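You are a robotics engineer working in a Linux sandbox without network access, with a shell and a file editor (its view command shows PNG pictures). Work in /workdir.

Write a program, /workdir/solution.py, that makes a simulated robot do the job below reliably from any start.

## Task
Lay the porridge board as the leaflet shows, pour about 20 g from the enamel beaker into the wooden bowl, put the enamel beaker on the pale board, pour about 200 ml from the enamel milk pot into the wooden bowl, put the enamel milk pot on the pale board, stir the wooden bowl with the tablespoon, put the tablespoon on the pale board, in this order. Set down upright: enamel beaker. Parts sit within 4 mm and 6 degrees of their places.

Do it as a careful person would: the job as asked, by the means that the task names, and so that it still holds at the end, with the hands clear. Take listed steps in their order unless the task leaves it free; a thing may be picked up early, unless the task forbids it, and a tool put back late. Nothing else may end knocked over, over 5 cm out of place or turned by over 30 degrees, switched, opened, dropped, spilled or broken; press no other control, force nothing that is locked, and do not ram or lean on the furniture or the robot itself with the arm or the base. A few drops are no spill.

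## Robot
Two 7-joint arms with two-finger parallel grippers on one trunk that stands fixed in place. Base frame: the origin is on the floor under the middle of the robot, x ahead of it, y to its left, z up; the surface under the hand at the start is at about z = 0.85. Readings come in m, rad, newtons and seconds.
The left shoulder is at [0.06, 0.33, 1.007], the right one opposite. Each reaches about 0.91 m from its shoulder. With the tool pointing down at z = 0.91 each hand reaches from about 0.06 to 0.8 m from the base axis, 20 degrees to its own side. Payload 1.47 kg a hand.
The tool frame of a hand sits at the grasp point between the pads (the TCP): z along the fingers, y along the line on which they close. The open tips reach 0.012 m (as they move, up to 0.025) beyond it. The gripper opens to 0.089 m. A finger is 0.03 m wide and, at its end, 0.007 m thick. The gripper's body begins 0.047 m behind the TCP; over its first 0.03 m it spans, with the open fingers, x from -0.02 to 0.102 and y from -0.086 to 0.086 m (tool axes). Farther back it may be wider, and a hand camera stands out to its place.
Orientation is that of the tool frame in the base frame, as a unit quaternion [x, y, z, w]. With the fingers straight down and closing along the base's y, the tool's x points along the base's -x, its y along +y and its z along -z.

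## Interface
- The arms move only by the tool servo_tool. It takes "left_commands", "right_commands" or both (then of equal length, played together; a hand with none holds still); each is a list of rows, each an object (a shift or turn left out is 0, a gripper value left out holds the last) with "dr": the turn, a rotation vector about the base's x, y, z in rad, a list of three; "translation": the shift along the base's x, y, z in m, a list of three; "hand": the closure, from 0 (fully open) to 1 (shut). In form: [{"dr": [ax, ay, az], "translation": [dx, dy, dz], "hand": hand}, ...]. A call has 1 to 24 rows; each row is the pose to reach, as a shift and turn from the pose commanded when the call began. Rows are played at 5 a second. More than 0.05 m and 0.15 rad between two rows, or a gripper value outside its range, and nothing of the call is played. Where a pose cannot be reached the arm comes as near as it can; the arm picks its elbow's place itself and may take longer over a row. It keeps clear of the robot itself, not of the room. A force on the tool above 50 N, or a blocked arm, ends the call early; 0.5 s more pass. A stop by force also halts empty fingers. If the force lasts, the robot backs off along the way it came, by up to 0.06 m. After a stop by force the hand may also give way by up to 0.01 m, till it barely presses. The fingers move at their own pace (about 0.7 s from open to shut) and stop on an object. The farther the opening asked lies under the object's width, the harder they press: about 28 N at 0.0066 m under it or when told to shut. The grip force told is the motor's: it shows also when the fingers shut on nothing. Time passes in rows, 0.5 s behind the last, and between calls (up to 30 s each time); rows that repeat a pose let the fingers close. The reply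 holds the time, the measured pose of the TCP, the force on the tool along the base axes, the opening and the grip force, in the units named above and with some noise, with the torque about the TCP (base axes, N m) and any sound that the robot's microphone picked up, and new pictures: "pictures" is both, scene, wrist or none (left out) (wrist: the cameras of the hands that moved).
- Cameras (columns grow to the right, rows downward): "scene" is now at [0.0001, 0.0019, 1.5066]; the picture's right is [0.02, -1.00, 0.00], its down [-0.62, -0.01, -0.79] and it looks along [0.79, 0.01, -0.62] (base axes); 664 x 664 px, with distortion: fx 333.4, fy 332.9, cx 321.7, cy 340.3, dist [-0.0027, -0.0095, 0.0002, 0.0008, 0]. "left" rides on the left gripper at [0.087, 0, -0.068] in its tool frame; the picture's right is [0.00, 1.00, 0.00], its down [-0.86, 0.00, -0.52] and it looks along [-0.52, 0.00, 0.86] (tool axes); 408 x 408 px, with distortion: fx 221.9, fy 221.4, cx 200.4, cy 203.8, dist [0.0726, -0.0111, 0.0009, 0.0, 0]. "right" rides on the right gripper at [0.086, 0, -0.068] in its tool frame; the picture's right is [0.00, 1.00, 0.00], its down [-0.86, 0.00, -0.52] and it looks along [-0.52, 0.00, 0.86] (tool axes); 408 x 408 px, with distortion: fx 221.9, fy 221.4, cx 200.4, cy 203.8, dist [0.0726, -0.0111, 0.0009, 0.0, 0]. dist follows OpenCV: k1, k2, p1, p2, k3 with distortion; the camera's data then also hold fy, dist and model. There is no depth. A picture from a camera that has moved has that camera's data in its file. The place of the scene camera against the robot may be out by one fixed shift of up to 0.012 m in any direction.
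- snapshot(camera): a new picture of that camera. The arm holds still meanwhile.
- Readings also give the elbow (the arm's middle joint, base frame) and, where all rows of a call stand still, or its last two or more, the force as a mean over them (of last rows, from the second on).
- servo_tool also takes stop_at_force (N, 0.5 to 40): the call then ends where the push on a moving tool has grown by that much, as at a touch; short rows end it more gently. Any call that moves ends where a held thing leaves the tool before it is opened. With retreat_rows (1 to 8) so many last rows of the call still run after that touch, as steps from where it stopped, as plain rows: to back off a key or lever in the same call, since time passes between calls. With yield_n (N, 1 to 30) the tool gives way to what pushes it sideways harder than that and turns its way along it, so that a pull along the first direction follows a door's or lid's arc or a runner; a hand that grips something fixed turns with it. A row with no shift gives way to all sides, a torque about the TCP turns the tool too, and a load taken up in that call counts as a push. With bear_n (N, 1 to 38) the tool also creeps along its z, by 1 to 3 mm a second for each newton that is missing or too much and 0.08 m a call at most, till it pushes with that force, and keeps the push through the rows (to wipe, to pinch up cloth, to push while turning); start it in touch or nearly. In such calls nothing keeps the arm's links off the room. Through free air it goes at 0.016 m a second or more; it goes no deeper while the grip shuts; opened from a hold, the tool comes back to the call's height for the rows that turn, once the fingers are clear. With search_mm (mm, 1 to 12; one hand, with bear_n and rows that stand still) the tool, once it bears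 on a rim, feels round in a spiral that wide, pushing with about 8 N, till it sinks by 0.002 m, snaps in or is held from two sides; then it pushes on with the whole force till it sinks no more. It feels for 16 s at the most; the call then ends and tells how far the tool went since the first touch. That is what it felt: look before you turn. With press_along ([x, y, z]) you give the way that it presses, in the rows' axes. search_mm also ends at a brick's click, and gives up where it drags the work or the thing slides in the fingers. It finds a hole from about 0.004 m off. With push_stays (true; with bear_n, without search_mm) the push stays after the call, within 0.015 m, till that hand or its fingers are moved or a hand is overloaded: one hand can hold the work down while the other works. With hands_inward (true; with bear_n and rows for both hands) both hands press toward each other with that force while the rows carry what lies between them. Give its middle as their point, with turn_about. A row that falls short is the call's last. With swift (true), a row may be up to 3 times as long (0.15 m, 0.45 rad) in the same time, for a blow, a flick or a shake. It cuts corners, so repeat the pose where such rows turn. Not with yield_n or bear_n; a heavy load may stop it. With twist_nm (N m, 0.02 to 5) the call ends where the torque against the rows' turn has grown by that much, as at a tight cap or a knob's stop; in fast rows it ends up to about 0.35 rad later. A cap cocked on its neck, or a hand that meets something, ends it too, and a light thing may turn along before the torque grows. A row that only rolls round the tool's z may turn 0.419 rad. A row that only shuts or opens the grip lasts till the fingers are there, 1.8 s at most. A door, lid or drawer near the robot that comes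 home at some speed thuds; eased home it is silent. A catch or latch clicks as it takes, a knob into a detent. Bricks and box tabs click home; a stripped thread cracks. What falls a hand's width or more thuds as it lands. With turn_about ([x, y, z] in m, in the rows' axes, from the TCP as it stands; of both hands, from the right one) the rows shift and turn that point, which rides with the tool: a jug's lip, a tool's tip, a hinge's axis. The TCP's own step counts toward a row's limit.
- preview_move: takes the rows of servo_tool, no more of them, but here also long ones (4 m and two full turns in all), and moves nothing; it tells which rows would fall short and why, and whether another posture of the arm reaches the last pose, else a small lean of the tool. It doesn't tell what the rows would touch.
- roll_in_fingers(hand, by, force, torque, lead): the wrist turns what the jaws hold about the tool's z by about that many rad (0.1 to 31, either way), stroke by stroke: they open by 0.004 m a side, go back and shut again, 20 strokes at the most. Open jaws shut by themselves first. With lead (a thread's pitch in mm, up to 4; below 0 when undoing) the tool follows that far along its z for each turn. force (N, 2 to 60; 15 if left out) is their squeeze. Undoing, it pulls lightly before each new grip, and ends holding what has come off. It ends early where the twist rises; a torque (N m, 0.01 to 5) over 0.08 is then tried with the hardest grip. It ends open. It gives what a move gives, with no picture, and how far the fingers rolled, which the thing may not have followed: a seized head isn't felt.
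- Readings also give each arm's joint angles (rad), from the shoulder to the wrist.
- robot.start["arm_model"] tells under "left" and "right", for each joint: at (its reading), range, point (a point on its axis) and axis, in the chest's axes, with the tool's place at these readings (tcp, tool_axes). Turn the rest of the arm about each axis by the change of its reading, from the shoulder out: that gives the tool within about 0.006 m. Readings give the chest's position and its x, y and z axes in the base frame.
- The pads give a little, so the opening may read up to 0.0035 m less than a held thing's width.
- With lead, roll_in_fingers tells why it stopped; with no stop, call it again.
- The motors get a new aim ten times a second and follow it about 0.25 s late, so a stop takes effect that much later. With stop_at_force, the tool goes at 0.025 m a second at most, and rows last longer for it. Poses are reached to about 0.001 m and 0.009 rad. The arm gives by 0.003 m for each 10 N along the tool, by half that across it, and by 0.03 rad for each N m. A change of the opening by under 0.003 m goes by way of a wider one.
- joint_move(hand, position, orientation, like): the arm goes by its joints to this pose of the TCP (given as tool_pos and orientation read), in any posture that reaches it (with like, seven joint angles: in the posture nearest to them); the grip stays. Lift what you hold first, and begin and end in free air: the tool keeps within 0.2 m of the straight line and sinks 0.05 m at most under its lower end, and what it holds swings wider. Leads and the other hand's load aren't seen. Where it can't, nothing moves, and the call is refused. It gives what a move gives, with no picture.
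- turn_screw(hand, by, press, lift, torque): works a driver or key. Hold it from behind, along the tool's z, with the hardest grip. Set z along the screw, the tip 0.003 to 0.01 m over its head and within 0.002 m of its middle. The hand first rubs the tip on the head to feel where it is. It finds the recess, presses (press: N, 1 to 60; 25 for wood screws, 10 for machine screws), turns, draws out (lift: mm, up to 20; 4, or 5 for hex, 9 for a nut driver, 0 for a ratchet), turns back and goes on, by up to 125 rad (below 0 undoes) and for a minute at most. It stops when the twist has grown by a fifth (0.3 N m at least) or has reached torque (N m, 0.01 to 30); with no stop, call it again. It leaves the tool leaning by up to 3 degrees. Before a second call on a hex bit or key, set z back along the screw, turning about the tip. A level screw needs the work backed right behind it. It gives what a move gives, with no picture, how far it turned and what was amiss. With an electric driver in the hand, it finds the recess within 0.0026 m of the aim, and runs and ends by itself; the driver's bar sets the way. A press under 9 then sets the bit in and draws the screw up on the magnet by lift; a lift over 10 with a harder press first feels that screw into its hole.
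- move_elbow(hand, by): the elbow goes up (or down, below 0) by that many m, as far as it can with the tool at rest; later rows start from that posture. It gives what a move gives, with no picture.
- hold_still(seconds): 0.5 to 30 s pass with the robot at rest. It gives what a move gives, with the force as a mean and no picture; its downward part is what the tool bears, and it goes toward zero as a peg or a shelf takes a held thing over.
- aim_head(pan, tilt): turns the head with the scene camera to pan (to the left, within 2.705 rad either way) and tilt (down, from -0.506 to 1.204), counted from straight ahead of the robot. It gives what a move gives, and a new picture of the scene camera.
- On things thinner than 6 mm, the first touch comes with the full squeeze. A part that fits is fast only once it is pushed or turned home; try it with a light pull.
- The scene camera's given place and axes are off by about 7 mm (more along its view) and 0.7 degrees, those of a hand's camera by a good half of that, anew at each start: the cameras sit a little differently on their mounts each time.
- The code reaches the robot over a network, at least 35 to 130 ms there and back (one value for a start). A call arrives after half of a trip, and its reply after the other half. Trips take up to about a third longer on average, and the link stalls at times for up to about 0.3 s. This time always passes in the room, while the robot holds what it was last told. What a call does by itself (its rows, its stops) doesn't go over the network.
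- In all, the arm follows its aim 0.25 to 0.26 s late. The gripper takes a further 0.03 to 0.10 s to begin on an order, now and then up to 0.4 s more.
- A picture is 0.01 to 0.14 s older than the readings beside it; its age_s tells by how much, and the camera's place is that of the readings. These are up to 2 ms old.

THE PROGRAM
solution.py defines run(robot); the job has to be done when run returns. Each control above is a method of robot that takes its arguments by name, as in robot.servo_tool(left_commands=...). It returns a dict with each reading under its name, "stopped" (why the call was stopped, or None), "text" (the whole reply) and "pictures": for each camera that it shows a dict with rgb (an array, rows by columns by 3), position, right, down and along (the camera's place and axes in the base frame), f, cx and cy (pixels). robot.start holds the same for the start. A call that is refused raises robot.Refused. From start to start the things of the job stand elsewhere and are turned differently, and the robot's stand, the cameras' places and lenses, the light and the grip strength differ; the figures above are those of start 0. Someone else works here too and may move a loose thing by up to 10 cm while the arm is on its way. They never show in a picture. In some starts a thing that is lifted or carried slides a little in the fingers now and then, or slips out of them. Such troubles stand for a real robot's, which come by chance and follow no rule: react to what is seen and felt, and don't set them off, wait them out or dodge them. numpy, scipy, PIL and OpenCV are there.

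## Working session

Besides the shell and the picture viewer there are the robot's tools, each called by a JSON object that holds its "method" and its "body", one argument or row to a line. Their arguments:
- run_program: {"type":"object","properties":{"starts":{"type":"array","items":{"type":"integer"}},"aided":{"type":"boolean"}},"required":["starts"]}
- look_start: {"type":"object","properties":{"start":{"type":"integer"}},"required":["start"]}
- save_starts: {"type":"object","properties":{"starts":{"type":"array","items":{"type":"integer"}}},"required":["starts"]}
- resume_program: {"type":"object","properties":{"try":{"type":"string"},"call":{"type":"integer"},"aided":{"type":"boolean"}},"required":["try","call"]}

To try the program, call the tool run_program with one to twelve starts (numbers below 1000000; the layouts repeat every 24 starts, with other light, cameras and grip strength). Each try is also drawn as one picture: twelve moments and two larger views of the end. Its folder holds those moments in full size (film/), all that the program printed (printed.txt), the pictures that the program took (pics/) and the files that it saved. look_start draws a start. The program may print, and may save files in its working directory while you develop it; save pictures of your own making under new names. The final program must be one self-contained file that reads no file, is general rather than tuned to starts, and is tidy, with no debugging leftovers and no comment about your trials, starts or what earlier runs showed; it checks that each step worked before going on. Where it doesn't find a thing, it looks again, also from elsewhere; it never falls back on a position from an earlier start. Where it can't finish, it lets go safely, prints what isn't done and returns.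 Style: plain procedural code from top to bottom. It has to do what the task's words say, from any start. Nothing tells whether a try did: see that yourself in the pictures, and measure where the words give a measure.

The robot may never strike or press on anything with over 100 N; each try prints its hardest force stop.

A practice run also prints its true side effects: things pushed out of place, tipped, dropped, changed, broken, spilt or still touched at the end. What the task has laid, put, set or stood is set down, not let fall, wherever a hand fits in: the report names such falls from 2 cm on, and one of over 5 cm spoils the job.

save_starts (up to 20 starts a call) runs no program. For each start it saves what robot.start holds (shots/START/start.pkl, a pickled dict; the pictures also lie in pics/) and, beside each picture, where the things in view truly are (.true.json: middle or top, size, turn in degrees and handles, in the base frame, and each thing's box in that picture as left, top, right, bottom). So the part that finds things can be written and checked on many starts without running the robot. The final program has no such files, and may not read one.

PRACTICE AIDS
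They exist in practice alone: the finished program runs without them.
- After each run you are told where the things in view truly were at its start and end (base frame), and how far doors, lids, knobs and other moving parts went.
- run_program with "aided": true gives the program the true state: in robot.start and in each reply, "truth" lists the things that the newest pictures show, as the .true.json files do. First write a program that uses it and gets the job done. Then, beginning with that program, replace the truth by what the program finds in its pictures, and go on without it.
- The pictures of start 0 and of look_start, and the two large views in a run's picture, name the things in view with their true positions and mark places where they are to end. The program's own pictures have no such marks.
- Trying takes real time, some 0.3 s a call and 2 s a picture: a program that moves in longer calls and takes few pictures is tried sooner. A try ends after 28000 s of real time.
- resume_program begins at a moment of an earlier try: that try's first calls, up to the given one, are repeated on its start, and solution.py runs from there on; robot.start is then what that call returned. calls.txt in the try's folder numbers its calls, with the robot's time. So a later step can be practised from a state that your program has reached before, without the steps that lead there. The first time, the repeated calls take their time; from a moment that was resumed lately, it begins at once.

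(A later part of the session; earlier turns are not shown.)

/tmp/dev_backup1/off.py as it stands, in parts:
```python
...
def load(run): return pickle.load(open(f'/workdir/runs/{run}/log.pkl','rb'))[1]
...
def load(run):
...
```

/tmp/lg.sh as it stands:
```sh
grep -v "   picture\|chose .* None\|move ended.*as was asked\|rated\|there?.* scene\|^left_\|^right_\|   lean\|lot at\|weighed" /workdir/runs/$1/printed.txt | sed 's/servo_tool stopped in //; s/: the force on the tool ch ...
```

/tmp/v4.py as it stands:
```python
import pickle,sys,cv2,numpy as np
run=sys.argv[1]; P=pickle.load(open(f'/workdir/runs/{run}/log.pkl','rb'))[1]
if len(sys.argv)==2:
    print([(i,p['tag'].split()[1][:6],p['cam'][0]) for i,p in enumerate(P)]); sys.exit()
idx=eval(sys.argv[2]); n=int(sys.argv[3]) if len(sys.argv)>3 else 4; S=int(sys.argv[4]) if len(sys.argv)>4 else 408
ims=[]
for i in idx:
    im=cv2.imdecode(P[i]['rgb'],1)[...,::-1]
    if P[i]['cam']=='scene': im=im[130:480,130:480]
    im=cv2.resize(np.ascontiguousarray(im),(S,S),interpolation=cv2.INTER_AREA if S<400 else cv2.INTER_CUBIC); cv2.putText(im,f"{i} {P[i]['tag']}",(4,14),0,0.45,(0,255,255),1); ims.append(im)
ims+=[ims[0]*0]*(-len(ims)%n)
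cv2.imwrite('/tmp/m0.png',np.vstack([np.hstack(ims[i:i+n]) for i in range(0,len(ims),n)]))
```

```bash
cd /workdir; cat dev/p8_steps.py dev/dbg.py dev/off.py dev/x_dump.py
```

```text
# ---------------------------------------------------------------- putting things in their places


def pale_goals(name):
    """Places on the pale board, cheapest where they leave most room for the other tools."""
    board = things[PALE] @ turn(0, 0, 0 if things[PALE][0, 1] > 0 else np.pi) @ shift(0, 0, SLAB[PALE][2])
    best = {BEAKER: (0.0, 0.04), POT: (0.1, 0.005), SPOON: (0.05, -0.04)}[name]
    spots = np.array([(x, y) for x in np.arange(-0.13, 0.135, 0.01) for y in np.arange(-0.055, 0.06, 0.01)])
    costs = (10 if name == SPOON else 60) * np.linalg.norm(np.c_[np.abs(spots[:, 0]), spots[:, 1]] - best, axis=1)
    costs += 2.0 * (spots[:, 0] < 0) * (name == POT)
    poses, costs = turned([board @ shift(*spot, 0) for spot in spots], costs, 15 if name == SPOON else 30)
    points = moved(poses, skin(name))
    foot = points[:, skin(name)[:, 2] < 0.01]
    edge = (np.array(SLAB[PALE][:2]) / 2 - np.abs(moved(np.linalg.inv(board), foot)[..., :2])).min((1, 2))
    room = gap_to_tall(points, name).min(1)
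    costs = costs + 60 * np.maximum(0.014 - edge, 0) + 60 * np.maximum(0.025 - room, 0)
    order = np.flatnonzero((edge > 0.002) & (room > 0.006))
    order = order[np.argsort(costs[order])]
    order = np.r_[order[:60], order[60:600:7], order[600::37]]
    return poses[order], costs[order]


def goals_of(name):
    """The poses in which a thing may end, and their costs."""
    if name in RECESS:
        return turned([things[BOARD] @ shift(RECESS[name])], [0.0], 15 if name in JARS else 30)
    return pale_goals(name)


def in_place(name):
    """Whether a thing, as last seen, stands level in its recess or on the pale board."""
    local = np.linalg.inv(things[BOARD if name in RECESS else PALE]) @ things[name]
    if name in RECESS:
        top = moved(local, [WALL[name][-1][1] * UP])[0]
        return np.linalg.norm(top[:2] - RECESS[name][:2]) < 0.003 and tilt_of(local) < 0.1
    return (np.abs(local[:2, 3]) < np.array(SLAB[PALE][:2]) / 2 - 0.015).all() and tilt_of(local) < 0.1


def inspect(name, hand=None):
    """Look whether a thing is in its place."""
    if name in RECESS:
        things.update(fit({BOARD: things[BOARD]}, locate(name, hand), {BOARD: freedom(BOARD)})[0])
    else:
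        search(name, hand)
    debug("in place?", name, in_place(name), (np.linalg.inv(things[BOARD if name in RECESS else PALE]) @ things[name])[:3, 3], versus(name), versus(BOARD))
    return in_place(name)


def put(name):
    """Set a thing, held or not, in its place, until a look shows that it is there."""
    for _ in range(6):
        try:
            if state["held"] is None:
                take(name, lambda grip: carrying(name, things[name], goals_of(name), LEVELS[2:]))
            if not set_down(lambda: goals_of(name)):
                set_aside()
            elif inspect(name, state["hand"]):
                state["placed"][name] = True
                return
        except Slipped as trouble:
            recover(trouble)
    raise Trouble(f"the {name} would not come to its place")


def tidy():
    """Put back whatever has left the place where it was put."""
    for hand in HANDS:
        rest(hand)
    keep_track()
    for name in list(state["placed"]):
        if not in_place(name) and not inspect(name):
            put(name)


def recover(trouble):
    """Get the hand free after a slip or a blocked move, setting down whatever it still holds."""
    debug("recover", trouble)
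    hand, name = state["hand"], state["held"]
    if name is None:
        return
    try:
        if holding() and name in LIP_PATH and tilt_of(things[name]) > 0.6:
            tip(0)
        if holding() and name == SPOON and tilt_of(things[name]) > 0.6:
            carry([raised(name, things[name], LEVELS[1])])
        check_hold()
        set_aside()
    except Trouble:
        if holding():
            move(hand, [shift(-0.25 * UP) @ tool(hand)], 0.004, stop_at_force=4)
        release()
        things[name] = upright(name, things[name])
        rest(locate(name, hand)[0]["camera"])


# ---------------------------------------------------------------- work at the bowl

FLAKE_GRAMS = 20.0
MILK_GRAMS = 203.0
# For each tilt of a vessel (degrees), how far its lip is beyond the bowl's middle and above the bowl's foot.
LIP_PATH = {
    BEAKER: ((0, -0.01, 0.17), (60, -0.005, 0.122), (90, 0.004, 0.086), (114, 0.006, 0.086)),
    POT: ((0, -0.03, 0.175), (45, 0.015, 0.145), (70, 0.025, 0.11), (88, 0.025, 0.085)),
}
# Variance (square grams) of a weighing that lasts one second.
WEIGHING_NOISE = 200.0
# Area of the bowl's floor (square millimetres) whose looks change when a gram of flakes lands.
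FLAKE_AREA = 500.0


def pouring(name, grip, headings, tilts):
    """Poses (headings x tilts) of a vessel that tips into the bowl toward each heading."""
    tool_axes = np.linalg.inv(grip)
    toward = -tool_axes[:2, 3] if name == POT else tool_axes[:2, 2]
    lip = turn(0, 0, np.arctan2(toward[1], toward[0])) @ shift(WALL[name][-1][0], 0, WALL[name][-1][1])
    angles, aheads, heights = np.transpose(LIP_PATH[name])
    tipped = [shift(np.interp(tilt, angles, aheads), 0, np.interp(tilt, angles, heights)) @ turn(0, np.radians(tilt), 0)
              for tilt in tilts]
    poses = tipped @ np.linalg.inv(lip)
    poses[:, 2, 3] += np.maximum(0.107 - moved(poses @ tool_axes, [CAMERA])[:, 0, 2], 0)
    return np.array([standing(*things[BOWL][:3, 3], heading) for heading in headings])[:, None] @ poses


def stirring(headings, slopes):
    """Poses of the spoon above the bowl and with its tip near the bowl's floor, for each slope and heading."""
    poses = np.array([standing(*things[BOWL][:3, 3], heading) @ shift(0.004, 0, 0.0135) @ turn(0, slope, 0) @ shift(-0.099, 0, -0.014)
                      for slope in slopes for heading in headings])
    return np.stack([shift(0.075 * UP) @ poses, poses, *(shift(step) @ poses for step in ring(0.024, 0, 4))], 1)


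def use_routes(name, grip):
    """Ways of a tool from where it is to its work at the bowl, and their costs."""
    headings = degrees(range(0, 360, 15))
    if name == SPOON:
        work, costs = stirring(headings, degrees(70, 62, 52)), np.repeat((0, 0.2, 0.6), len(headings))
    else:
        work, costs = pouring(name, grip, headings, [point[0] for point in LIP_PATH[name]]), 0
    start = raised(name, things[name], LEVELS[2])
    over = raised(name, work[:, 0], LEVELS[2])
    costs = costs + 0.25 * np.linalg.norm(turn_between(start, over), axis=1)
    return np.concatenate([np.broadcast_to(start, (len(work), 1, 4, 4)), over[:, None], work], 1), costs


def bring_to_bowl(name):
    """Take a tool and hold it over the bowl; return the poses that are planned for its work."""
    take(name, lambda grip: use_routes(name, grip), ["left"])
    keep_track()
    for _ in range(4):
        hand, grip = state["hand"], state["grip"]
        poses, costs = use_routes(name, grip)
        best = choose(hand, poses @ np.linalg.inv(grip), costs, float(read(hand, "width")), name, grip,
                      range(poses.shape[1]), least=0.002)
        if not best or not in_place(BOWL):
            break
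        carry(poses[best[0], :3], 0.025, 0.1)
        check_hold()
        if not keep_track() and state["grip"] is grip:
            state["heading"] = np.arctan2(*poses[best[0], -1, 1::-1, 2])
            return poses[best[0], 2:]
    raise Slipped(f"the {name} cannot be used as it is held")


def use(name):
    """Do a tool's work at the bowl, taking the tool afresh if it slips."""
    for _ in range(4):
        tidy()
        try:
            poses = bring_to_bowl(name)
            if name == SPOON:
                stir(*poses[:2])
            else:
                pour_flakes() if name == BEAKER else pour_milk()
            return
        except Slipped as trouble:
            recover(trouble)
    raise Trouble(f"the {name} could not be used")


def tip(tilt, shakes=0):
    """Tip the held vessel over the bowl from its present tilt to this one (degrees), then shake it lengthwise."""
    name = state["held"]
    now = np.degrees(tilt_of(things[name]))
    poses = pouring(name, state["grip"], [state["heading"]], np.linspace(now, tilt, 2 + int(abs(tilt - now) / 6.5))[1:])[0]
    strokes = [poses[-1] @ shift(0, 0, stroke) for stroke in [-0.016, 0.016] * shakes + [0, 0] * bool(shakes)]
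    carry([*poses, *strokes], 0.04)
    if not holding():
        raise Slipped(f"the {name} is not in the fingers")


def floor_pattern():
    """The fine pattern of the bowl's floor from above, a pixel to the millimetre, and where it is in view."""
    picture = take_picture(state["hand"])
    grid = np.dstack([*np.mgrid[-50:51, -50:51] / 1000, np.full((101, 101), 0.012)])
    spots = np.float32(pixels(lens(picture) @ things[BOWL], grid))
    shown = np.float32(cv2.remap(picture["inside"], spots, None, cv2.INTER_NEAREST))
    logs = np.log(np.maximum(cv2.remap(picture["rgb"], spots, None, cv2.INTER_LINEAR), 0) + 8) * shown[..., None]
    level = cv2.GaussianBlur(logs, (0, 0), 6) / (cv2.GaussianBlur(shown, (0, 0), 6)[..., None] + 1e-6)
    return logs - level, (cv2.erode(shown, np.ones((3, 3))) > 0) & (np.linalg.norm(grid[..., :2], axis=2) < 0.047)


def landed(before, after):
    """Roughly how many grams of flakes have landed between two patterns of the bowl's floor."""
    near, shown = np.ones((3, 3)), before[1] & after[1]
    change = np.maximum(after[0] - cv2.dilate(before[0], near), cv2.erode(before[0], near) - after[0]).max(2)
    share = cv2.morphologyEx(np.uint8((change > 0.08) & shown), cv2.MORPH_OPEN, np.ones((2, 2))).sum() / (shown.sum() + 100)
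    return -np.log(1 - share) * np.pi * 47 ** 2 / FLAKE_AREA


def pour_flakes():
    """Shake the flakes out in small lots.

    The camera tells roughly how much each lot was, and long weighings at the wrist correct the sum: a Kalman filter
    keeps the beaker's first weight, the grams poured and the true grams for each gram seen.
    """
    hand, tilt = state["hand"], 100.0
    tip(90)
    if "flakes" not in state:
        state["flakes"] = np.array([weigh(hand, 420), 0.0, 1.0]), np.diag([WEIGHING_NOISE / 420, 0.0, 0.12])
        debug("beaker weighs", state["flakes"][0][0])
    values, spread = state["flakes"]
    tip(tilt - 3)
    pattern = floor_pattern()
    for _ in range(200):
        lack = FLAKE_GRAMS - values[1]
        if np.sqrt(spread[1, 1]) > max(1.05, lack / 2.5):
            scale = np.array([1.0, -1.0, 0.0])
            gain = spread @ scale / (scale @ spread @ scale + WEIGHING_NOISE / 30)
            grams = weigh(hand, 30)
            values += gain * (grams - scale @ values)
            spread -= np.outer(gain, scale @ spread)
            debug("   weighed %.1f" % grams, values, np.sqrt(np.diag(spread)))
        elif lack < 0.3 or tilt > 126:
            break
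        else:
            tip(tilt, 2 if lack > 4 else 1)
            before, pattern = pattern, floor_pattern()
            seen = landed(before, pattern)
            step = np.array([[1, 0, 0], [0, 1, seen], [0, 0, 1]])
            values[:] = step @ values
            spread[:] = step @ spread @ step.T + np.diag([0, 0.003 + 0.1 * seen + 0.06 * seen ** 2, 0.003 * seen])
            wanted = np.clip(lack / 4, 0.4, 1.5)
            debug("   lot at %.1f seen %.2f" % (tilt, seen), values, np.sqrt(np.diag(spread)))
            tilt += 0.5 * (seen < 0.4 * wanted) - 0.7 * (seen > 1.3 * wanted)
    debug("flakes poured", values, np.sqrt(np.diag(spread)))
    tip(0)
    if abs(values[1] - FLAKE_GRAMS) > 4:
        raise Trouble(f"{values[1]:.0f} g came out of the {BEAKER}")
    check_hold()


def pour_milk():
    """Pour most of the milk in one go, then top up, weighing the pot in between."""
    hand, tilt = state["hand"], 77.0
    tip(45)
    full = state.setdefault("full pot", weigh(hand, 60))
    for _ in range(12):
        tip(tilt)
        call("hold_still", seconds=1.0)
        debug("   tipped", tilt, versus(POT) if take_picture(hand) else "")
        tip(52)
        lack = MILK_GRAMS - (full - weigh(hand, 20))
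        debug("milk at %.1f full %.1f lack %.1f" % (tilt, full, lack))
        if lack < 6:
            break
        tilt += min(lack / 8, 6)
    tip(0)
    if abs(lack) > 25:
        raise Trouble(f"{MILK_GRAMS - lack:.0f} g came out of the {POT}")
    check_hold()


def stir(above, low):
    """Dip the spoon to just over the bowl's floor, lead it round and round, and let it drip off."""
    hand, height = state["hand"], 0.0
    carry([shift(0.025 * UP) @ low], 0.015)
    if not move(hand, [low @ np.linalg.inv(state["grip"])], 0.004, stop_at_force=2.5):
        height = (tool(hand) @ state["grip"])[2, 3] - low[2, 3] + 0.005
    debug("dipped", height, versus(SPOON))
    circle = [shift(step) @ low for step in ring(0.024, height, 12)]
    for _ in range(4):
        carry(circle * 2)
        check_hold()
    carry([shift(height * UP) @ low, above], 0.012)
    call("hold_still", seconds=4)
    check_hold()


# ---------------------------------------------------------------- the job

STEPS = [(f"lay the {name} on the {BOARD}", put, name) for name in RECESS] + [
    (f"pour 20 g from the {BEAKER}", use, BEAKER), (f"put the {BEAKER} on the {PALE}", put, BEAKER),
    (f"pour 200 ml from the {POT}", use, POT), (f"put the {POT} on the {PALE}", put, POT),
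    (f"stir the {BOWL}", use, SPOON), (f"put the {SPOON} on the {PALE}", put, SPOON)]


def run(robot):
    state.update(robot=robot, reading=robot.start, arms=robot.start["arm_model"], chest=shift(robot.start["chest position"]),
                 errors={camera: np.zeros(6) for camera in (*HANDS, "scene")}, hand="left", held=None, placed={}, heading=0.0,
                 surroundings=[])
    open_steps = [text for text, _, _ in STEPS] + ["check that everything is still in its place"]
    try:
        survey()
        debug_all()
        for _, step, name in STEPS:
            debug("STEP", open_steps[0])
            step(name)
            open_steps.pop(0)
        inspect(BOWL)
        tidy()
        open_steps.pop(0)
    except (Trouble, robot.Refused) as trouble:
        print(f"Stopped: {trouble}.")
        try:
            recover(trouble)
        except (Trouble, robot.Refused) as further:
            print(f"While letting go: {further}.")
    for hand in HANDS:
        if state["held"] is None or hand != state["hand"]:
            rest(hand)
    for text in open_steps:
        print(f"Not done: {text}.")
import pickle, time, sys, copy, traceback
np.set_printoptions(precision=4, suppress=True, linewidth=170)
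PICS = []; T0 = time.time(); CALLS = [0]; TAG = [""]; SAVES = {}; LOG = []; TRUTH = {}
def debug(*a):
    if a and a[0] == "STEP": TAG[0] = a[1]; checkpoint()
    print("[%d %.0f|%.0f]" % (CALLS[0], state["reading"].get("time", 0), time.time() - T0), *a)
def checkpoint():
    SAVES[CALLS[0]] = copy.deepcopy(({k: v for k, v in state.items() if k not in ("robot", "reading")}, dict(things)))
def true_pose(t):
    n = t["name"]; yaw = np.radians(t["yaw"])
    if n == PALE: return standing(*t.get("top", t.get("centre"))[:2], TABLE, yaw)
    c = np.array(t["centre"]); T = standing(c[0], c[1], c[2] - t["size"][2] / 2, yaw)
    return T @ shift(-0.02, 0, 0) if n == POT else T
_call = call
def call(control, **arguments):
    CALLS[0] += 1
    r = _call(control, **arguments)
    LOG.append((CALLS[0], control, {k: v for k, v in r.items() if k not in ("pictures", "text", "truth", "arm_model")}))
    if r.get("stopped"): debug("   stopped:", control, r["stopped"])
    return r
def take_picture(camera):
    CALLS[0] += 1
    r = state["robot"].snapshot(camera=camera)
    if not PICS: print(list(r.keys()))
    raw = r["pictures"][camera]
    p = dict(raw); p.update(cam=camera, tag="%d %s" % (CALLS[0], sys._getframe(1).f_code.co_name), call=CALLS[0], truth=r.get("truth"), tool={h: tool(h) for h in HANDS},
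        width={h: float(read(h, "width")) for h in HANDS}, joints={h: read(h, "joint angles") for h in HANDS}, time=state["reading"]["time"],
        things=dict(things), errors=dict(state["errors"]), held=state["held"], hand=state["hand"], grip=state.get("grip"), surroundings=state["surroundings"])
    p["rgb"] = cv2.imencode(".png", raw["rgb"])[1]
    PICS.append(p); checkpoint()
    for t in p["truth"] or ():
        if t["name"] in NAMES and "centre" in t: TRUTH[t["name"]] = t
    debug("   picture", len(PICS) - 1, camera, p["tag"])
    return develop(raw, camera)
def versus(name, pose=None):
    if name not in TRUTH: return ""
    t = TRUTH[name]; pose = things[name] if pose is None else pose
    c = moved(pose, [{POT: (0.02, 0, 0.05), SPOON: (0, 0, 0.0095), BOARD: (0, 0, 0.008), PALE: (0, 0, 0.0055)}.get(name, (0, 0, t["size"][2] / 2))])[0]
    return "| err mm %s yaw %.0f/%.0f tilt %.1f/%.0f" % (np.round(1000 * (c - t["centre"]), 1), np.degrees(yaw_of(pose)), t["yaw"], np.degrees(tilt_of(pose)), t["tilt"])
def debug_all():
    for n in things: debug("   ", n, things[n][:3, 3], versus(n))
def debug_hold(name, pose, old, fitted, score, picture):
    was = pose @ old
    debug("hold", name, "score %.2f" % score, "width %.4f" % read(state["hand"], "width"), "moved mm", np.round(1000 * (middle(name, fitted) - middle(name, was)), 1),
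          "deg", np.round(np.degrees(turn_between(was, fitted)), 1), versus(name, fitted))
def setup(robot):
    arms = robot.start.get("arm_model") or pickle.load(open("/workdir/shots/0/start.pkl", "rb"))["arm_model"]
    state.update(robot=robot, reading=robot.start, arms=arms, chest=shift(robot.start["chest position"]))
def restore(robot, run, number):
    saves = pickle.load(open(f"/workdir/runs/{run}/saves.pkl", "rb"))
    s, t = saves[max(k for k in saves if k <= number)]
    state.update(s); things.clear(); things.update(t); state.update(robot=robot, reading=robot.start); CALLS[0] = number
def dump():
    pickle.dump((LOG, PICS), open("log.pkl", "wb")); pickle.dump(SAVES, open("saves.pkl", "wb"))
SIGNS = []
def debug_signs(signs): SIGNS[:] = signs
_run = run
def main(robot): _run(robot)
def run(robot):
    try: main(robot)
    except Exception: traceback.print_exc(file=sys.stdout)
    finally: dump(); print("wall", time.time() - T0, "cpu", time.process_time())

def debug_fit(*a): pass
import sys,time; sys.path.insert(0,'/workdir/dev')
for f in ('p1_head','p2_motion','p3_plan','p4_see','p5_find','p6_look','p7_handle','p8_steps','dbg'):
    try: exec(compile(open(f'/workdir/dev/{f}.py').read(),f+'.py','exec'))
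    except FileNotFoundError: pass
from data import *
from sheet import sheet
NAMES=(BOARD,PALE,BOWL,POT,RASPBERRY,HAZELNUT,BEAKER,SPOON)
class R0: start=pickle.load(open('/workdir/shots/0/start.pkl','rb'))
setup(R0)
def reset(): state['errors']={c:np.zeros(6) for c in ('left','right','scene')}; things.clear(); state['surroundings']=[]
reset()
def dev(p):
    r=dict(R0.start)
    for h in HANDS:
        r[h+'_tool_pos']=p['tool'][h][:3,3]; r[h+'_orientation']=Rotation.from_matrix(p['tool'][h][:3,:3]).as_quat(); r[h+'_width']=p['width'][h]; r[h+'_joint angles']=p['joints'][h] if 'joints' in p else np.array([0,-2.,0,0.5,0,0,0])
    state['reading']=r; q=develop(p,p['cam']); q['id']=p.get('id'); q['tag']=p['tag']; return q
def truth(p): return {t['name']:true_pose(t) for t in p['truth'] if t['name'] in NAMES}
def load(run): return pickle.load(open(f'/workdir/runs/{run}/log.pkl','rb'))[1]
def show(pic,poses,k=2,mask=None):
    im=np.clip(pic['rgb'],0,255).astype(np.uint8)
    if mask is not None: im=np.where(mask[...,None]>0,im,im//2+np.uint8([0,0,90]))
    im=cv2.resize(im,None,fx=k,fy=k,interpolation=cv2.INTER_CUBIC)
    for n,T in poses.items():
        v=lens(pic)@T
        if v[2,3]<0.02: continue
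        for s in SHAPES[n]:
            for u,w in (pixels(v,outline(v,s,3)[0])+0.5)*k-0.5: cv2.circle(im,(int(round(u)),int(round(w))),0 if k>2 else 1,(0,255,0),-1)
    return im
def calibrate_true(pics,T):
    poses={n:T[n] for n in (BOARD,PALE) if n in T}
    old=dict(things); things.update(T)
    r=fit(poses,pics,{n:(1e-6,)*6 for n in poses},(.028,.02,.012,.006,.003,.003),sorted({p['camera'] for p in pics}))
    things.clear(); things.update(old); return r[1]
def tones_of(pic):
    logs=np.log(np.maximum(pic['rgb'],0)+8)
    tones = cv2.transform(logs, np.array([[1, -1, 0], [0, 1, -1], [1 / 3, 1 / 3, 1 / 3]]))
    samples = tones[::4, ::4].reshape(-1, 3)
    samples = samples[samples[:, 2] >= min(np.log(60), np.median(samples[:, 2]))]
    grey = np.zeros(3)
    for spread in (0.12, 0.08, 0.05, 0.05):
        weights = np.exp(-0.5 * ((samples[:, :2] - grey[:2]) ** 2).sum(1) / spread ** 2) + 1e-9
        grey = weights @ samples / weights.sum()
    return tones-grey
_load=load
def load(run):
    P=_load(run)
    for p in P:
        if p['rgb'].ndim<3: p['rgb']=cv2.imdecode(p['rgb'],1)
        for h in HANDS:
            if isinstance(p['tool'][h],tuple):
                a,b=p['tool'][h]; T=np.eye(4); T[:3,3]=a; T[:3,:3]=b if np.ndim(b)==2 else (b.as_matrix() if hasattr(b,'as_matrix') else Rotation.from_quat(b).as_matrix()); p['tool'][h]=T
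    return P

def recall(p):
    things.clear(); things.update(p['things']); state.update(errors=dict(p['errors']),held=p['held'],hand=p['hand'],grip=p['grip'],surroundings=p['surroundings']); return dev(p)
def main(robot):
    _run(robot)
    debug("STEP", "dump")
    if state["held"] or "flakes" not in state: return
    take_picture("scene")
    state["placed"] = {}
    take(BEAKER, lambda grip: use_routes(BEAKER, grip), ["left"])
    hand, grip = state["hand"], state["grip"]
    for x, y in ((0.42, 0.33), (0.4, -0.12), (0.33, 0.2)):
        things[BOWL] = standing(x, y, 0.9)
        poses, costs = use_routes(BEAKER, grip)
        best = choose(hand, poses @ np.linalg.inv(grip), costs, 0.054, BEAKER, grip, range(poses.shape[1]), least=0.002)
        if best: break
    carry(poses[best[0], :3], 0.025, 0.1)
    state["heading"] = np.arctan2(*poses[best[0], -1, 1::-1, 2])
    try: tip(128, 4)
    except Slipped: debug("could not tip fully", np.degrees(tilt_of(things[BEAKER])))
    call("hold_still", seconds=2); take_picture(hand)
```

```bash
cd /workdir; bash /tmp/lg.sh 015_start5 190 | head -150
```

```text
['stopped', 'text', 'taken', 'truth', 'pictures']
[32 50|93]    there? board left 0.78 0.63
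[32 50|93]    there? board right 0.79 0.68
[32 50|124]    there? board left 0.78 0.63
[32 50|124]    there? board right 0.79 0.68
[32 50|124]     board [0.4989 0.0094 0.85  ]  [-0.1 -1.6 -0. ] yaw -87/-87 tilt 0.0/0
[32 50|124]     pale board [0.7246 0.1868 0.85  ]  [ 0.6 -0.2  0.5] yaw 89/-91 tilt 0.0/0
[32 50|124]     bowl [0.5137 0.2504 0.85  ]  [-0.3 -0.6 -0.5] yaw 0/-91 tilt 0.0/0
[32 50|124]     milk pot [ 0.5049 -0.2436  0.85  ]  [-1.  -0.7 -0. ] yaw 84/83 tilt 0.0/0
[32 50|124]     raspberry jar [0.6893 0.0057 0.8752]  [ 0.4 -0.2  0.8] yaw 95/4 tilt 90.9/90
[32 50|124]     hazelnut jar [0.725  0.1119 0.861 ]  [-0.  -0.1  0. ] yaw -0/149 tilt 0.0/0
[32 50|124]     beaker [ 0.691  -0.2042  0.85  ]  [ 1.  -1.2 -0.5] yaw -0/-11 tilt 0.0/0
[32 50|124]     tablespoon [ 0.5876 -0.3691  0.85  ]  [-5.4 -4.1  0.5] yaw -7/168 tilt 0.0/0
[32 50|124] STEP lay the bowl on the board
[33 50|149] chose left bowl 0.48 room 0.030 arm 0.183 margin 0.60 jerk 0.15 reach 0.385 of 92
[33 50|151] chose right bowl 0.80 room 0.050 arm 0.164 margin 0.73 jerk 0.20 reach 0.570 of 73
[39 82|170] located bowl  [-1.   0.1 -0.5] yaw 0/-91 tilt 0.0/0
[39 82|173] chose left bowl 0.45 room 0.030 arm 0.182 margin 0.42 jerk 0.16 reach 0.385 of 90
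[41 86|179]    still there? bowl 0.81 0.85  [-1.   0.1 -0.5] yaw 0/-91 tilt 0.0/0
[45 91|186] grasped bowl 0.0068 [ 0.0005 -0.      0.0015]  [-1.   0.1 -0.5] yaw 0/-91 tilt 0.0/0
[48 92|191] hold bowl best 0.0 0.0000 0.92 still 0.92
[48 92|191]    width 0.0068  [ 1.2 -1.3  1.8] yaw 0/-92 tilt 0.2/0
[49 92|195] chose left bowl 0.15 room 0.048 arm 0.187 margin 0.64 jerk 0.12 reach 0.347 of 24
[51 96|202] hold bowl best 1.5 0.0000 0.84 still 0.84
[51 96|202]    width 0.0068  [ 1.2 -1.5  1.8] yaw 3/-89 tilt 0.1/0
[54 97|209] hold bowl best 1.5 0.0000 0.80 still 0.80
[54 97|209]    width 0.0068  [ 1.9 -1.5  2. ] yaw 3/-89 tilt 0.2/0
[57 101|215]    stopped: row 7 (left hand) (touch)
[57 101|215] lowered bowl 0.0017 [0.001 0.   ] True
[65 113|233] located bowl  [-0.3  0.7 -0.5] yaw 3/-89 tilt 0.0/0
[65 113|233] in place? bowl True [-0.0424 -0.0009  0.007 ]  [-0.3  0.7 -0.5] yaw 3/-89 tilt 0.0/0 | err mm [-0.4 -1.6 -0. ] yaw -87/-87 tilt 0.0/0
[65 113|233] STEP lay the raspberry jar on the board
[68 117|241] chose right raspberry jar 4.33 room 0.014 arm 0.087 margin 0.57 jerk 0.27 reach 0.583 of 21
[74 127|256] located raspberry jar  [ 0.1  0.  -0.1] yaw 97/4 tilt 91.4/90
[74 127|256] chose right raspberry jar 6.22 room 0.014 arm 0.066 margin 0.81 jerk 0.83 reach 0.582 of 17
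[76 132|265]    still there? raspberry jar 0.82 0.86  [ 0.1  0.  -0.1] yaw 97/4 tilt 91.4/90
[80 138|271] grasped raspberry jar 0.0476 [ 0.0001 -0.0005  0.002 ]  [ 0.1  0.  -0.1] yaw 97/4 tilt 91.4/90
[83 140|277] hold raspberry jar best 0.0 0.0000 0.78 still 0.78
[83 140|277]    width 0.0476  [-0.8 -0.9  1.7] yaw 97/4 tilt 91.4/90
[84 140|281] chose right raspberry jar 2.25 room 0.026 arm 0.064 margin 0.55 jerk 0.19 reach 0.582 of 19
[85 145|290] move ended right None 0.07769901024871032 [ 2.335  0.663 -1.147  1.812 -0.648  1.143  2.046]
[85 145|290] recover the raspberry jar could not be carried all the way
[86 145|292] hold raspberry jar best 0.0 0.0000 0.57 still 0.57
[86 145|292]    width 0.0476  [-1.9  0.4  0.9] yaw -35/9 tilt 11.4/10
[87 145|296] chose right raspberry jar 1.15 room 0.087 arm 0.073 margin 0.66 jerk 0.07 reach 0.505 of 38
[88 148|298] move ended right None 0.12537559692472997 [ 2.335  0.661 -1.147  1.813 -0.648  1.143  2.046]
[89 149|301] move ended right None 0.09523809523809523 [ 2.335  0.661 -1.147  1.813 -0.648  1.143  2.046]
[91 151|303] move ended right None 0.10351899762852909 [ 2.342  0.66  -1.147  1.808 -0.648  1.154  2.042]
[124 205|409]    there? raspberry jar right 0.64 1.00
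[124 205|409] located raspberry jar  [ 223.4 -674.3  -13.3] yaw -0/4 tilt 10.7/0
[127 210|420] moved: raspberry jar None  [ 223.4 -674.3  -13.3] yaw -0/4 tilt 10.7/0
[133 221|442]    there? raspberry jar right 0.61 1.00
[133 221|442] located raspberry jar  [ 222.8 -676.2   -9.2] yaw -1/4 tilt 10.1/0
[141 233|464]    there? raspberry jar right 0.64 1.00
[141 233|464] located raspberry jar  [ 223.4 -673.5  -14.3] yaw -1/4 tilt 10.6/0
[144 237|475] moved: raspberry jar None  [ 223.4 -673.5  -14.3] yaw -1/4 tilt 10.6/0
[150 249|494] no way right None 42 38
[154 256|507]    there? raspberry jar right 0.38 1.00
[160 264|522]    there? raspberry jar right 0.64 1.00
[160 264|522] located raspberry jar  [ 223.7 -674.   -14.6] yaw -0/4 tilt 10.9/0
[168 280|553]    there? raspberry jar right 0.67 1.00
[168 280|553] located raspberry jar  [ 223.  -673.6  -14.4] yaw -1/4 tilt 10.1/0
[171 284|563] moved: raspberry jar None  [ 223.  -673.6  -14.4] yaw -1/4 tilt 10.1/0
[177 295|583] no way right None 42 38
[181 303|594]    there? raspberry jar right 0.29 1.00
[187 312|611]    there? raspberry jar right 0.65 1.00
[187 312|611] located raspberry jar  [ 222.9 -676.5  -11.2] yaw -0/4 tilt 10.7/0
[195 328|641] no way right None 42 38
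[199 337|654]    there? raspberry jar right 0.29 1.00
[205 346|672]    there? raspberry jar right 0.65 1.00
[205 346|672] located raspberry jar  [ 223.2 -676.3  -12.3] yaw -1/4 tilt 10.1/0
[208 352|685] moved: raspberry jar None  [ 223.2 -676.3  -12.3] yaw -1/4 tilt 10.1/0
[214 363|705] no way right None 42 38
[218 370|717]    there? raspberry jar right 0.30 1.00
[224 379|735] no way right None 42 38
[228 386|747]    there? raspberry jar right 0.30 1.00
[234 397|767] located raspberry jar  [ 221.4 -674.1    7. ] yaw -0/4 tilt 0.0/0
[236 402|775] chose left raspberry jar 0.42 room 0.030 arm 0.122 margin 0.81 jerk 0.18 reach 0.529 of 92
[236 402|777] chose right raspberry jar 0.49 room 0.027 arm 0.112 margin 0.79 jerk 0.13 reach 0.478 of 81
[248 427|819]    there? raspberry jar left 0.56 1.00
[248 427|819] located raspberry jar  [ 225.4 -675.7   -0.2] yaw 1/4 tilt 18.8/0
[248 427|821] no way left raspberry jar 72 62
[250 434|831] chose left raspberry jar 2.37 room 0.018 arm 0.124 margin 0.79 jerk 0.39 reach 0.617 of 31
[252 440|839]    still there? raspberry jar 0.32 0.40  [ 225.4 -675.7   -0.2] yaw 1/4 tilt 18.8/0
[272 474|904] located raspberry jar  [ 222.3 -673.2   -4.8] yaw 0/4 tilt 9.3/0
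[272 474|905] chose left raspberry jar 1.38 room 0.025 arm 0.142 margin 0.80 jerk 0.23 reach 0.617 of 41
[274 480|914]    still there? raspberry jar 0.30 0.41  [ 222.3 -673.2   -4.8] yaw 0/4 tilt 9.3/0
[296 517|984] located raspberry jar  [ 221.9 -673.9    7. ] yaw 0/4 tilt 0.0/0
[296 517|986] chose left raspberry jar 2.88 room 0.013 arm 0.149 margin 0.08 jerk 0.14 reach 0.457 of 1
[298 522|993]    still there? raspberry jar 0.40 0.56  [ 221.9 -673.9    7. ] yaw 0/4 tilt 0.0/0
[301 528|1004] moved: raspberry jar None  [ 221.9 -673.9    7. ] yaw 0/4 tilt 0.0/0
[307 539|1022]    there? raspberry jar right 0.64 1.00
[307 539|1022] located raspberry jar  [ 223.1 -673.6  -13. ] yaw -1/4 tilt 10.4/0
[315 553|1047] no way right None 42 38
[319 561|1059]    there? raspberry jar right 0.29 1.00
[331 577|1091]    there? raspberry jar right 0.63 1.00
[331 577|1091] located raspberry jar  [ 223.2 -674.   -13. ] yaw -0/4 tilt 10.4/0
[334 582|1100] moved: raspberry jar None  [ 223.2 -674.   -13. ] yaw -0/4 tilt 10.4/0
[340 590|1116]    there? raspberry jar right 0.65 1.00
[340 590|1116] located raspberry jar  [ 223.3 -673.5  -14.4] yaw 0/4 tilt 10.5/0
[348 606|1144] no way right None 42 38
[352 614|1154]    there? raspberry jar right 0.31 1.00
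[364 631|1185]    there? raspberry jar right 0.64 1.00
[364 631|1185] located raspberry jar  [ 223.1 -673.8  -13.6] yaw -0/4 tilt 10.8/0
[367 635|1192] moved: raspberry jar None  [ 223.1 -673.8  -13.6] yaw -0/4 tilt 10.8/0
[373 646|1209] no way right None 42 38
[377 654|1220]    there? raspberry jar right 0.33 1.00
[389 671|1249]    there? raspberry jar right 0.64 1.00
[389 671|1249] located raspberry jar  [ 223.3 -673.7  -13.9] yaw -0/4 tilt 10.6/0
[397 688|1275] no way right None 42 38
[407 704|1302] no way right None 42 38
[411 712|1315]    there? raspberry jar right 0.34 1.00
[417 721|1333] no way right None 42 38
[421 730|1346]    there? raspberry jar right 0.31 1.00
[421 730|1346] located raspberry jar  [ 222.  -673.9  -10.2] yaw -0/4 tilt 8.5/0
[424 736|1357] moved: raspberry jar None  [ 222.  -673.9  -10.2] yaw -0/4 tilt 8.5/0
[436 755|1391]    there? raspberry jar right 0.64 1.00
[436 755|1391] located raspberry jar  [ 223.  -673.5  -13.5] yaw -0/4 tilt 11.0/0
[444 770|1415] no way right None 42 38
[448 778|1428]    there? raspberry jar right 0.35 1.00
[454 786|1442] no way right None 42 38
[458 794|1452]    there? raspberry jar right 0.34 1.00
[464 802|1464]    there? raspberry jar right 0.65 1.00
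[464 802|1464] located raspberry jar  [ 223.2 -673.8  -14.4] yaw -1/4 tilt 11.6/0
Stopped: the raspberry jar could not be taken.
[464 802|1464] recover the raspberry jar could not be taken
Not done: lay the raspberry jar on the board.
Not done: lay the hazelnut jar on the board.
Not done: pour 20 g from the beaker.
Not done: put the beaker on the pale board.
Not done: pour 200 ml from the milk pot.
Not done: put the milk pot on the pale board.
Not done: stir the bowl.
Not done: put the tablespoon on the pale board.
Not done: check that everything is still in its place.
[466 806|1469] STEP dump
wall 1468.6627523899078 cpu 200.374612774
```

```bash
cd /workdir; sed -n 80,95p runs/015_start5/calls.txt | cut -c1-260; python3 - <<'E'
import pickle,numpy as np
np.set_printoptions(precision=3,suppress=True,linewidth=200)
L,P=pickle.load(open('runs/015_start5/log.pkl','rb'))
for n,c,r in L:
    if 80<=n<=96: print(n,c,r['stopped'],r['right_tool_pos'],r['right_orientation'],r['right_joint angles'],r['right_elbow'],r['right_wrist_force'],r['right_width'], [k for k in r if 'right' not in k and 'left' not in k][:12] if n==85 else '')
E
python3 /tmp/v4.py 015_start5 | head -70 | tail -45; grep -n "chose right None\|move ended" runs/015_start5/printed.txt | head
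```

```text
80 138.0 s servo_tool
81 138.2 s snapshot
82 139.5 s servo_tool
83 139.6 s snapshot
84 139.9 s snapshot
85 145.4 s servo_tool
86 145.6 s snapshot
87 145.9 s snapshot
88 147.6 s servo_tool
89 148.6 s servo_tool
90 149.9 s servo_tool
91 150.7 s servo_tool
92 154.2 s servo_tool
93 154.4 s snapshot
94 156.8 s servo_tool
95 157.0 s snapshot
80 servo_tool None [0.69, -0.0327, 0.8831] [0.724, -0.664, -0.007, -0.188] [0.915, 0.759, -0.702, 1.477, 0.867, 0.846, 1.396] [0.2267, -0.1695, 1.1909] [-0.2, 0.3, 4.1] 0.0476 
82 servo_tool None [0.6899, -0.0321, 0.8929] [0.724, -0.665, -0.008, -0.185] [0.915, 0.75, -0.71, 1.459, 0.846, 0.876, 1.417] [0.2291, -0.169, 1.1942] [0.6, 0.4, -0.6] 0.0476 
85 servo_tool None [0.342, 0.147, 1.0128] [0.81, -0.188, 0.553, 0.049] [2.335, 0.663, -1.147, 1.812, -0.648, 1.143, 2.046] [-0.0428, -0.1532, 1.2249] [0.1, -0.9, -1.4] 0.0476 ['stopped', 'time', 'chest position', 'chest axes', 'head pan, tilt']
88 servo_tool None [0.3423, 0.1469, 1.0128] [0.81, -0.187, 0.553, 0.048] [2.335, 0.661, -1.147, 1.813, -0.648, 1.143, 2.046] [-0.0431, -0.1571, 1.2257] [-0.3, -0.1, -1.2] 0.0476 
89 servo_tool None [0.3423, 0.1469, 1.0128] [0.81, -0.187, 0.553, 0.048] [2.335, 0.661, -1.147, 1.813, -0.648, 1.143, 2.046] [-0.0431, -0.1571, 1.2257] [0.1, -1.1, -1.1] 0.0476 
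90 servo_tool None [0.3423, 0.1471, 1.0125] [0.81, -0.188, 0.553, 0.049] [2.335, 0.663, -1.145, 1.812, -0.648, 1.143, 2.046] [-0.0428, -0.1531, 1.2232] [-0.3, -0.6, 0.3] 0.0664 
91 servo_tool None [0.3394, 0.1476, 1.0152] [0.81, -0.187, 0.553, 0.048] [2.342, 0.66, -1.147, 1.808, -0.648, 1.154, 2.042] [-0.0411, -0.1533, 1.2245] [0.8, -0.9, 0.3] 0.0664 
92 servo_tool None [0.3199, 0.1018, 1.0319] [0.858, 0.483, 0.149, -0.087] [2.595, -0.813, -1.203, 2.075, -0.956, 1.185, 0.658] [0.2567, -0.3917, 1.2203] [0.3, -0.8, -0.3] 0.0884 
94 servo_tool None [0.372, 0.0577, 1.0989] [0.59, 0.766, 0.159, -0.202] [2.56, -1.204, -1.073, 1.902, -0.88, 1.384, -0.319] [0.3056, -0.4385, 1.1329] [-0.2, 0.0, 0.6] 0.0884 
96 joint_move None [0.3004, -0.4458, 1.1896] [0.986, 0.002, 0.152, 0.075] [-0.463, -0.899, 0.005, 2.199, 0.007, 1.501, -0.463] [-0.1142, -0.2389, 1.2315] [0.2, 0.1, -0.3] 0.0884 
[(0, 'find_b', 's'), (1, 'look', 'l'), (2, 'look', 'l'), (3, 'look', 'l'), (4, 'look', 'l'), (5, 'look', 'l'), (6, 'look', 'l'), (7, 'look', 'r'), (8, 'look', 'r'), (9, 'look', 'r'), (10, 'look', 'r'), (11, 'look', 'r'), (12, 'look', 'r'), (13, 'keep_t', 's'), (14, 'look', 'l'), (15, 'look', 'l'), (16, 'look', 'l'), (17, 'grasp', 'l'), (18, 'note_l', 'l'), (19, 'check_', 'l'), (20, 'keep_t', 's'), (21, 'check_', 'l'), (22, 'keep_t', 's'), (23, 'check_', 'l'), (24, 'look', 'l'), (25, 'look', 'l'), (26, 'look', 'l'), (27, 'keep_t', 's'), (28, 'look', 'r'), (29, 'look', 'r'), (30, 'look', 'r'), (31, 'grasp', 'r'), (32, 'note_l', 'r'), (33, 'check_', 'r'), (34, 'keep_t', 's'), (35, 'check_', 'r'), (36, 'keep_t', 's'), (37, 'look', 'r'), (38, 'look', 'r'), (39, 'look', 'l'), (40, 'look', 'l'), (41, 'look', 'r'), (42, 'look', 'l'), (43, 'look', 'l'), (44, 'look', 'r'), (45, 'look', 'r'), (46, 'look', 'r'),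 (47, 'look', 'r'), (48, 'look', 'r'), (49, 'look', 'r'), (50, 'keep_t', 's'), (51, 'look', 'r'), (52, 'look', 'r'), (53, 'look', 'r'), (54, 'look', 'r'), (55, 'look', 'r'), (56, 'look', 'r'), (57, 'keep_t', 's'), (58, 'look', 'r'), (59, 'look', 'r'), (60, 'look', 'r'), (61, 'look', 'r'), (62, 'look', 'r'), (63, 'look', 'r'), (64, 'look', 'r'), (65, 'look', 'r'), (66, 'look', 'r'), (67, 'look', 'r'), (68, 'keep_t', 's'), (69, 'look', 'r'), (70, 'look', 'r'), (71, 'look', 'r'), (72, 'look', 'r'), (73, 'look', 'r'), (74, 'look', 'r'), (75, 'look', 'r'), (76, 'look', 'r'), (77, 'look', 'r'), (78, 'look', 'r'), (79, 'look', 'r'), (80, 'look', 'r'), (81, 'look', 'r'), (82, 'look', 'r'), (83, 'keep_t', 's'), (84, 'look', 'r'), (85, 'look', 'r'), (86, 'look', 'r'), (87, 'look', 'r'), (88, 'look', 'r'), (89, 'look', 'r'), (90, 'look', 'r'), (91, 'look', 'r'), (92, 'look', 'r'), (93, 'look', 'r'), (94, 'look', 'r'), (95, 'look', 'l'), (96, 'look', 'l'), (97, 'look', 'l'), (98, 'look', 'l'), (99, 'look', 'l'), (100, 'look', 'l'), (101, 'grasp', 'l'), (102, 'look', 'l'), (103, 'look', 'l'), (104, 'look', 'l'), (105, 'look', 'l'), (106, 'look', 'l'), (107, 'look', 'l'), (108, 'look', 'l'), (109, 'look', 'l'), (110, 'look', 'l'), (111, 'look', 'l'), (112, 'grasp', 'l'), (113, 'look', 'l'), (114, 'look', 'l'), (115, 'look', 'l'), (116, 'look', 'l'), (117, 'look', 'l'), (118, 'look', 'l'), (119, 'look', 'l'), (120, 'look', 'l'), (121, 'look', 'l'), (122, 'look', 'l'), (123, 'look', 'l'), (124, 'grasp', 'l'), (125, 'keep_t', 's'), (126, 'look', 'r'), (127, 'look', 'r'), (128, 'look', 'r'), (129, 'look', 'r'), (130, 'look', 'r'), (131, 'look', 'r'), (132, 'look', 'r'), (133, 'look', 'r'), (134, 'look', 'r'), (135, 'look', 'r'), (136, 'look', 'r'), (137, 'look', 'r'), (138, 'look', 'r'),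 (139, 'keep_t', 's'), (140, 'look', 'r'), (141, 'look', 'r'), (142, 'look', 'r'), (143, 'look', 'r'), (144, 'look', 'r'), (145, 'look', 'r'), (146, 'look', 'r'), (147, 'look', 'r'), (148, 'look', 'r'), (149, 'look', 'r'), (150, 'look', 'r'), (151, 'look', 'r'), (152, 'look', 'r'), (153, 'keep_t', 's'), (154, 'look', 'r'), (155, 'look', 'r'), (156, 'look', 'r'), (157, 'look', 'r'), (158, 'look', 'r'), (159, 'look', 'r'), (160, 'look', 'r'), (161, 'look', 'r'), (162, 'look', 'r'), (163, 'look', 'r'), (164, 'look', 'r'), (165, 'look', 'r'), (166, 'look', 'r'), (167, 'look', 'r'), (168, 'look', 'r'), (169, 'look', 'r'), (170, 'look', 'r'), (171, 'look', 'r'), (172, 'look', 'r'), (173, 'look', 'r'), (174, 'look', 'r'), (175, 'look', 'r'), (176, 'keep_t', 's'), (177, 'look', 'r'), (178, 'look', 'r'), (179, 'look', 'r'), (180, 'look', 'r'), (181, 'look', 'r'), (182, 'look', 'r'), (183, 'look', 'r'), (184, 'look', 'r'), (185, 'look', 'r'), (186, 'look', 'r'), (187, 'look', 'r'), (188, 'look', 'r'), (189, 'look', 'r'), (190, 'look', 'r'), (191, 'look', 'r'), (192, 'look', 'r'), (193, 'look', 'r')]
22:[18 31|57] chose right None cost 0.23 room 0.178 arm 0.283 margin 0.78 jerk 0.18 reach 0.469 of 31
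24:[20 35|64] chose right None cost 0.17 room 0.184 arm 0.290 margin 0.95 jerk 0.13 reach 0.402 of 42
26:[22 38|69] chose right None cost 0.18 room 0.301 arm 0.273 margin 0.70 jerk 0.18 reach 0.348 of 32
28:[24 40|75] chose right None cost 0.14 room 0.185 arm 0.273 margin 0.70 jerk 0.11 reach 0.420 of 42
30:[26 43|79] chose right None cost 0.03 room 0.177 arm 0.304 margin 0.89 jerk 0.03 reach 0.387 of 42
32:[28 45|83] chose right None cost 0.16 room 0.178 arm 0.284 margin 0.38 jerk 0.12 reach 0.246 of 36
34:[30 47|88] chose right None cost 1.82 room 0.222 arm 0.286 margin 0.40 jerk 0.05 reach 0.297 of 36
102:[57 101|215] move ended left stopped in row 7 (left hand): the force on the tool changed by as much as was asked; the commanded pose now lies on the row's line, as far along as the tool got 0.02442723727491164 [-0.7   -0.49   1.182  2.445  0.824  0.744  0.754]
119:[68 117|241] chose right None cost 0.21 room 0.090 arm 0.187 margin 0.85 jerk 0.18 reach 0.473 of 36
122:[70 122|247] chose right None cost 1.19 room 0.043 arm 0.113 margin 1.18 jerk 0.24 reach 0.475 of 9
```

```bash
cd /workdir; python3 - <<'E'
import pickle,numpy as np
np.set_printoptions(precision=3,suppress=True,linewidth=200)
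s=pickle.load(open('shots/0/start.pkl','rb'))
for h in ('left','right'):
    m=s['arm_model'][h]; print(h); print(np.array(m['range']).T); print(np.array(m['point'])); print(np.array(m['axis']))
E
cat /tmp/mk.sh; cat dev/mock.py
```

```text
left
[[-3.054 -2.025 -3.054 -0.052 -3.054 -1.658 -3.054]
 [ 3.054  2.059  3.054  3.159  3.054  3.107  3.054]]
[[ 0.06   0.33   0.   ]
 [ 0.06   0.33   0.   ]
 [-0.053  0.474  0.229]
 [-0.016  0.453  0.26 ]
 [ 0.242  0.289  0.433]
 [ 0.242  0.289  0.433]
 [ 0.305  0.246  0.336]]
[[ 0.     0.    -1.   ]
 [ 0.788  0.616  0.   ]
 [ 0.384 -0.492 -0.781]
 [ 0.61   0.77  -0.185]
 [-0.783  0.55  -0.291]
 [ 0.575  0.818  0.001]
 [-0.    -0.001  1.   ]]
right
[[-3.054 -2.025 -3.054 -0.052 -3.054 -1.658 -3.054]
 [ 3.054  2.059  3.054  3.159  3.054  3.107  3.054]]
[[ 0.06  -0.33   0.   ]
 [ 0.06  -0.33   0.   ]
 [ 0.023 -0.364  0.289]
 [ 0.065 -0.334  0.298]
 [ 0.313 -0.159  0.474]
 [ 0.313 -0.159  0.474]
 [ 0.374 -0.114  0.377]]
[[ 0.     0.     1.   ]
 [-0.682  0.731  0.   ]
 [-0.126 -0.118  0.985]
 [-0.588  0.808  0.021]
 [ 0.775  0.556  0.3  ]
 [-0.583  0.813 -0.   ]
 [ 0.    -0.    -1.   ]]
cd /workdir; export OMP_NUM_THREADS=1 OPENBLAS_NUM_THREADS=1; (python3 dev/mock.py "range(0,24,2)" > /tmp/a.txt 2>&1 &  python3 dev/mock.py "range(1,24,2)" > /tmp/b.txt 2>&1; wait); cat /tmp/a.txt /tmp/b.txt | grep -v "Not done"
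# kinematic stand-in: perception replaced by the truth
exec(open('/workdir/dev/off.py').read())
import json,glob
VERB=False; LAST=[]
class Refused(Exception): pass
class Mock:
    Refused=Refused
    def __init__(s,k):
        s.start=pickle.load(open(f'/workdir/shots/{k}/start.pkl','rb')); s.q={h:np.array(s.start[h+'_joint angles']) for h in HANDS}; s.w={h:OPEN for h in HANDS}; s.t=0
    def reply(s):
        r={'stopped':None,'time':s.t,'text':''}
        for h in HANDS:
            T=chain(h,s.q[h][None])[0][0]; r[h+'_tool_pos']=T[:3,3]; r[h+'_orientation']=Rotation.from_matrix(T[:3,:3]).as_quat(); r[h+'_joint angles']=s.q[h]; r[h+'_width']=s.w[h]; r[h+'_mean force']=np.zeros(3)
        return r
    def servo_tool(s,**k):
        for h in HANDS:
            if h+'_commands' in k:
                T=chain(h,s.q[h][None])[0][0]; P=[]
                for row in k[h+'_commands']:
                    p=turn(row.get('dr',[0,0,0]))@T; p[:3,3]=T[:3,3]+row.get('translation',[0,0,0]); P.append(p)
                    if 'hand' in row: s.w[h]=OPEN*(1-row['hand']) if row['hand']<1 else np.mean(FINGERS[state['held']][1:])
                if k.get('stop_at_force')==4:
                    n=state['held']; z=(T@state['grip'])[:3,3]; P=[shift(0,0,support(n,z[None])[0]-z[2])@T]
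                s.q[h]=follow(h,s.q[h],np.array([P]))[0][0,-1]; s.t+=0.2*len(P)+0.5
        return s.reply()
    def joint_move(s,hand,like,**k): s.q[hand]=np.array(like); s.t+=3; return s.reply()
    def hold_still(s,seconds): s.t+=seconds; return s.reply()
def truth_of(k):
    d=json.load(open(glob.glob(f'/workdir/shots/{k}/pics/*scene.true.json')[0])); d=d if isinstance(d,list) else d['things']
    T={}
    for t in d:
        if t['name'] in NAMES:
            T[t['name']]=true_pose(t)
            if t['name'] in JARS and t.get('tilt',0)>45:
                T[t['name']]=shift(*t['centre'])@turn(0,0,np.radians(LY[k]))@turn(0,np.pi/2,0)@shift(0,0,-0.026)
    if PALE not in T: T[PALE]=standing(0.722,0.335,TABLE,-np.pi/2)
    return T
LY={5:-90,8:180}
def survey():
    for h in HANDS: rest(h)
    things.clear(); things.update(TRUE); note_surroundings()
def keep_track(): return []
def note_looks(): pass
def still_there(*a): return True
def floor_pattern(): return 0
def landed(a,b): return 1.0
def weigh(h,t):
    return 100-state['flakes'][0][1] if state['held']==BEAKER and 'flakes' in state else 100 if state['held']==BEAKER else 500-203*(t<50)
def take_picture(c): return {'camera':c}
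def missing(*a): return False
def find(name,pictures,area=None,guess=None,**k): return things[name]
def check_hold(): things[state['held']]=tool(state['hand'])@state['grip']
def fit(poses,*a,**k): return poses,1
def debug(*a):
    if VERB: print('[%.0f|%.1f]'%(state['reading']['time'],time.time()-T0),*a)
    if a[0]=='chose' and a[2]: LAST[:]=(f"{a[1][0]}{float(a[3].split()[1]):.1f}/{float(a[3].split()[3])*1000:.0f}",)
    if a[0]=='grasped': OUT.append('G'+LAST[0])
    if a[0]=='lowered': OUT.append('P'+LAST[0])
    if a[0]=='STEP': OUT.append('|')
    if a[0]=='recover' or a[0]=='move ended' and not 0.02<a[3]<0.024: OUT.append(str(a[:4]))
    if a[0]=='in place?' and a[1] not in RECESS: OUT.append('(%.0f,%.0f)'%tuple(1000*a[3][:2]))
def trial(k,change=None):
    global TRUE,OUT
    TRUE=truth_of(k); OUT=[]; t=time.time()
    if change: change(TRUE)
    r=Mock(k); state.pop('flakes',0); state.pop('full pot',0); state['surroundings']=[]; _run(r); print(k,'sim %.0f cpu %.0f'%(r.t,time.time()-t),*OUT,flush=True)
if __name__=='__main__':
    VERB=len(sys.argv)>2
    for k in eval(sys.argv[1]): trial(k)
```

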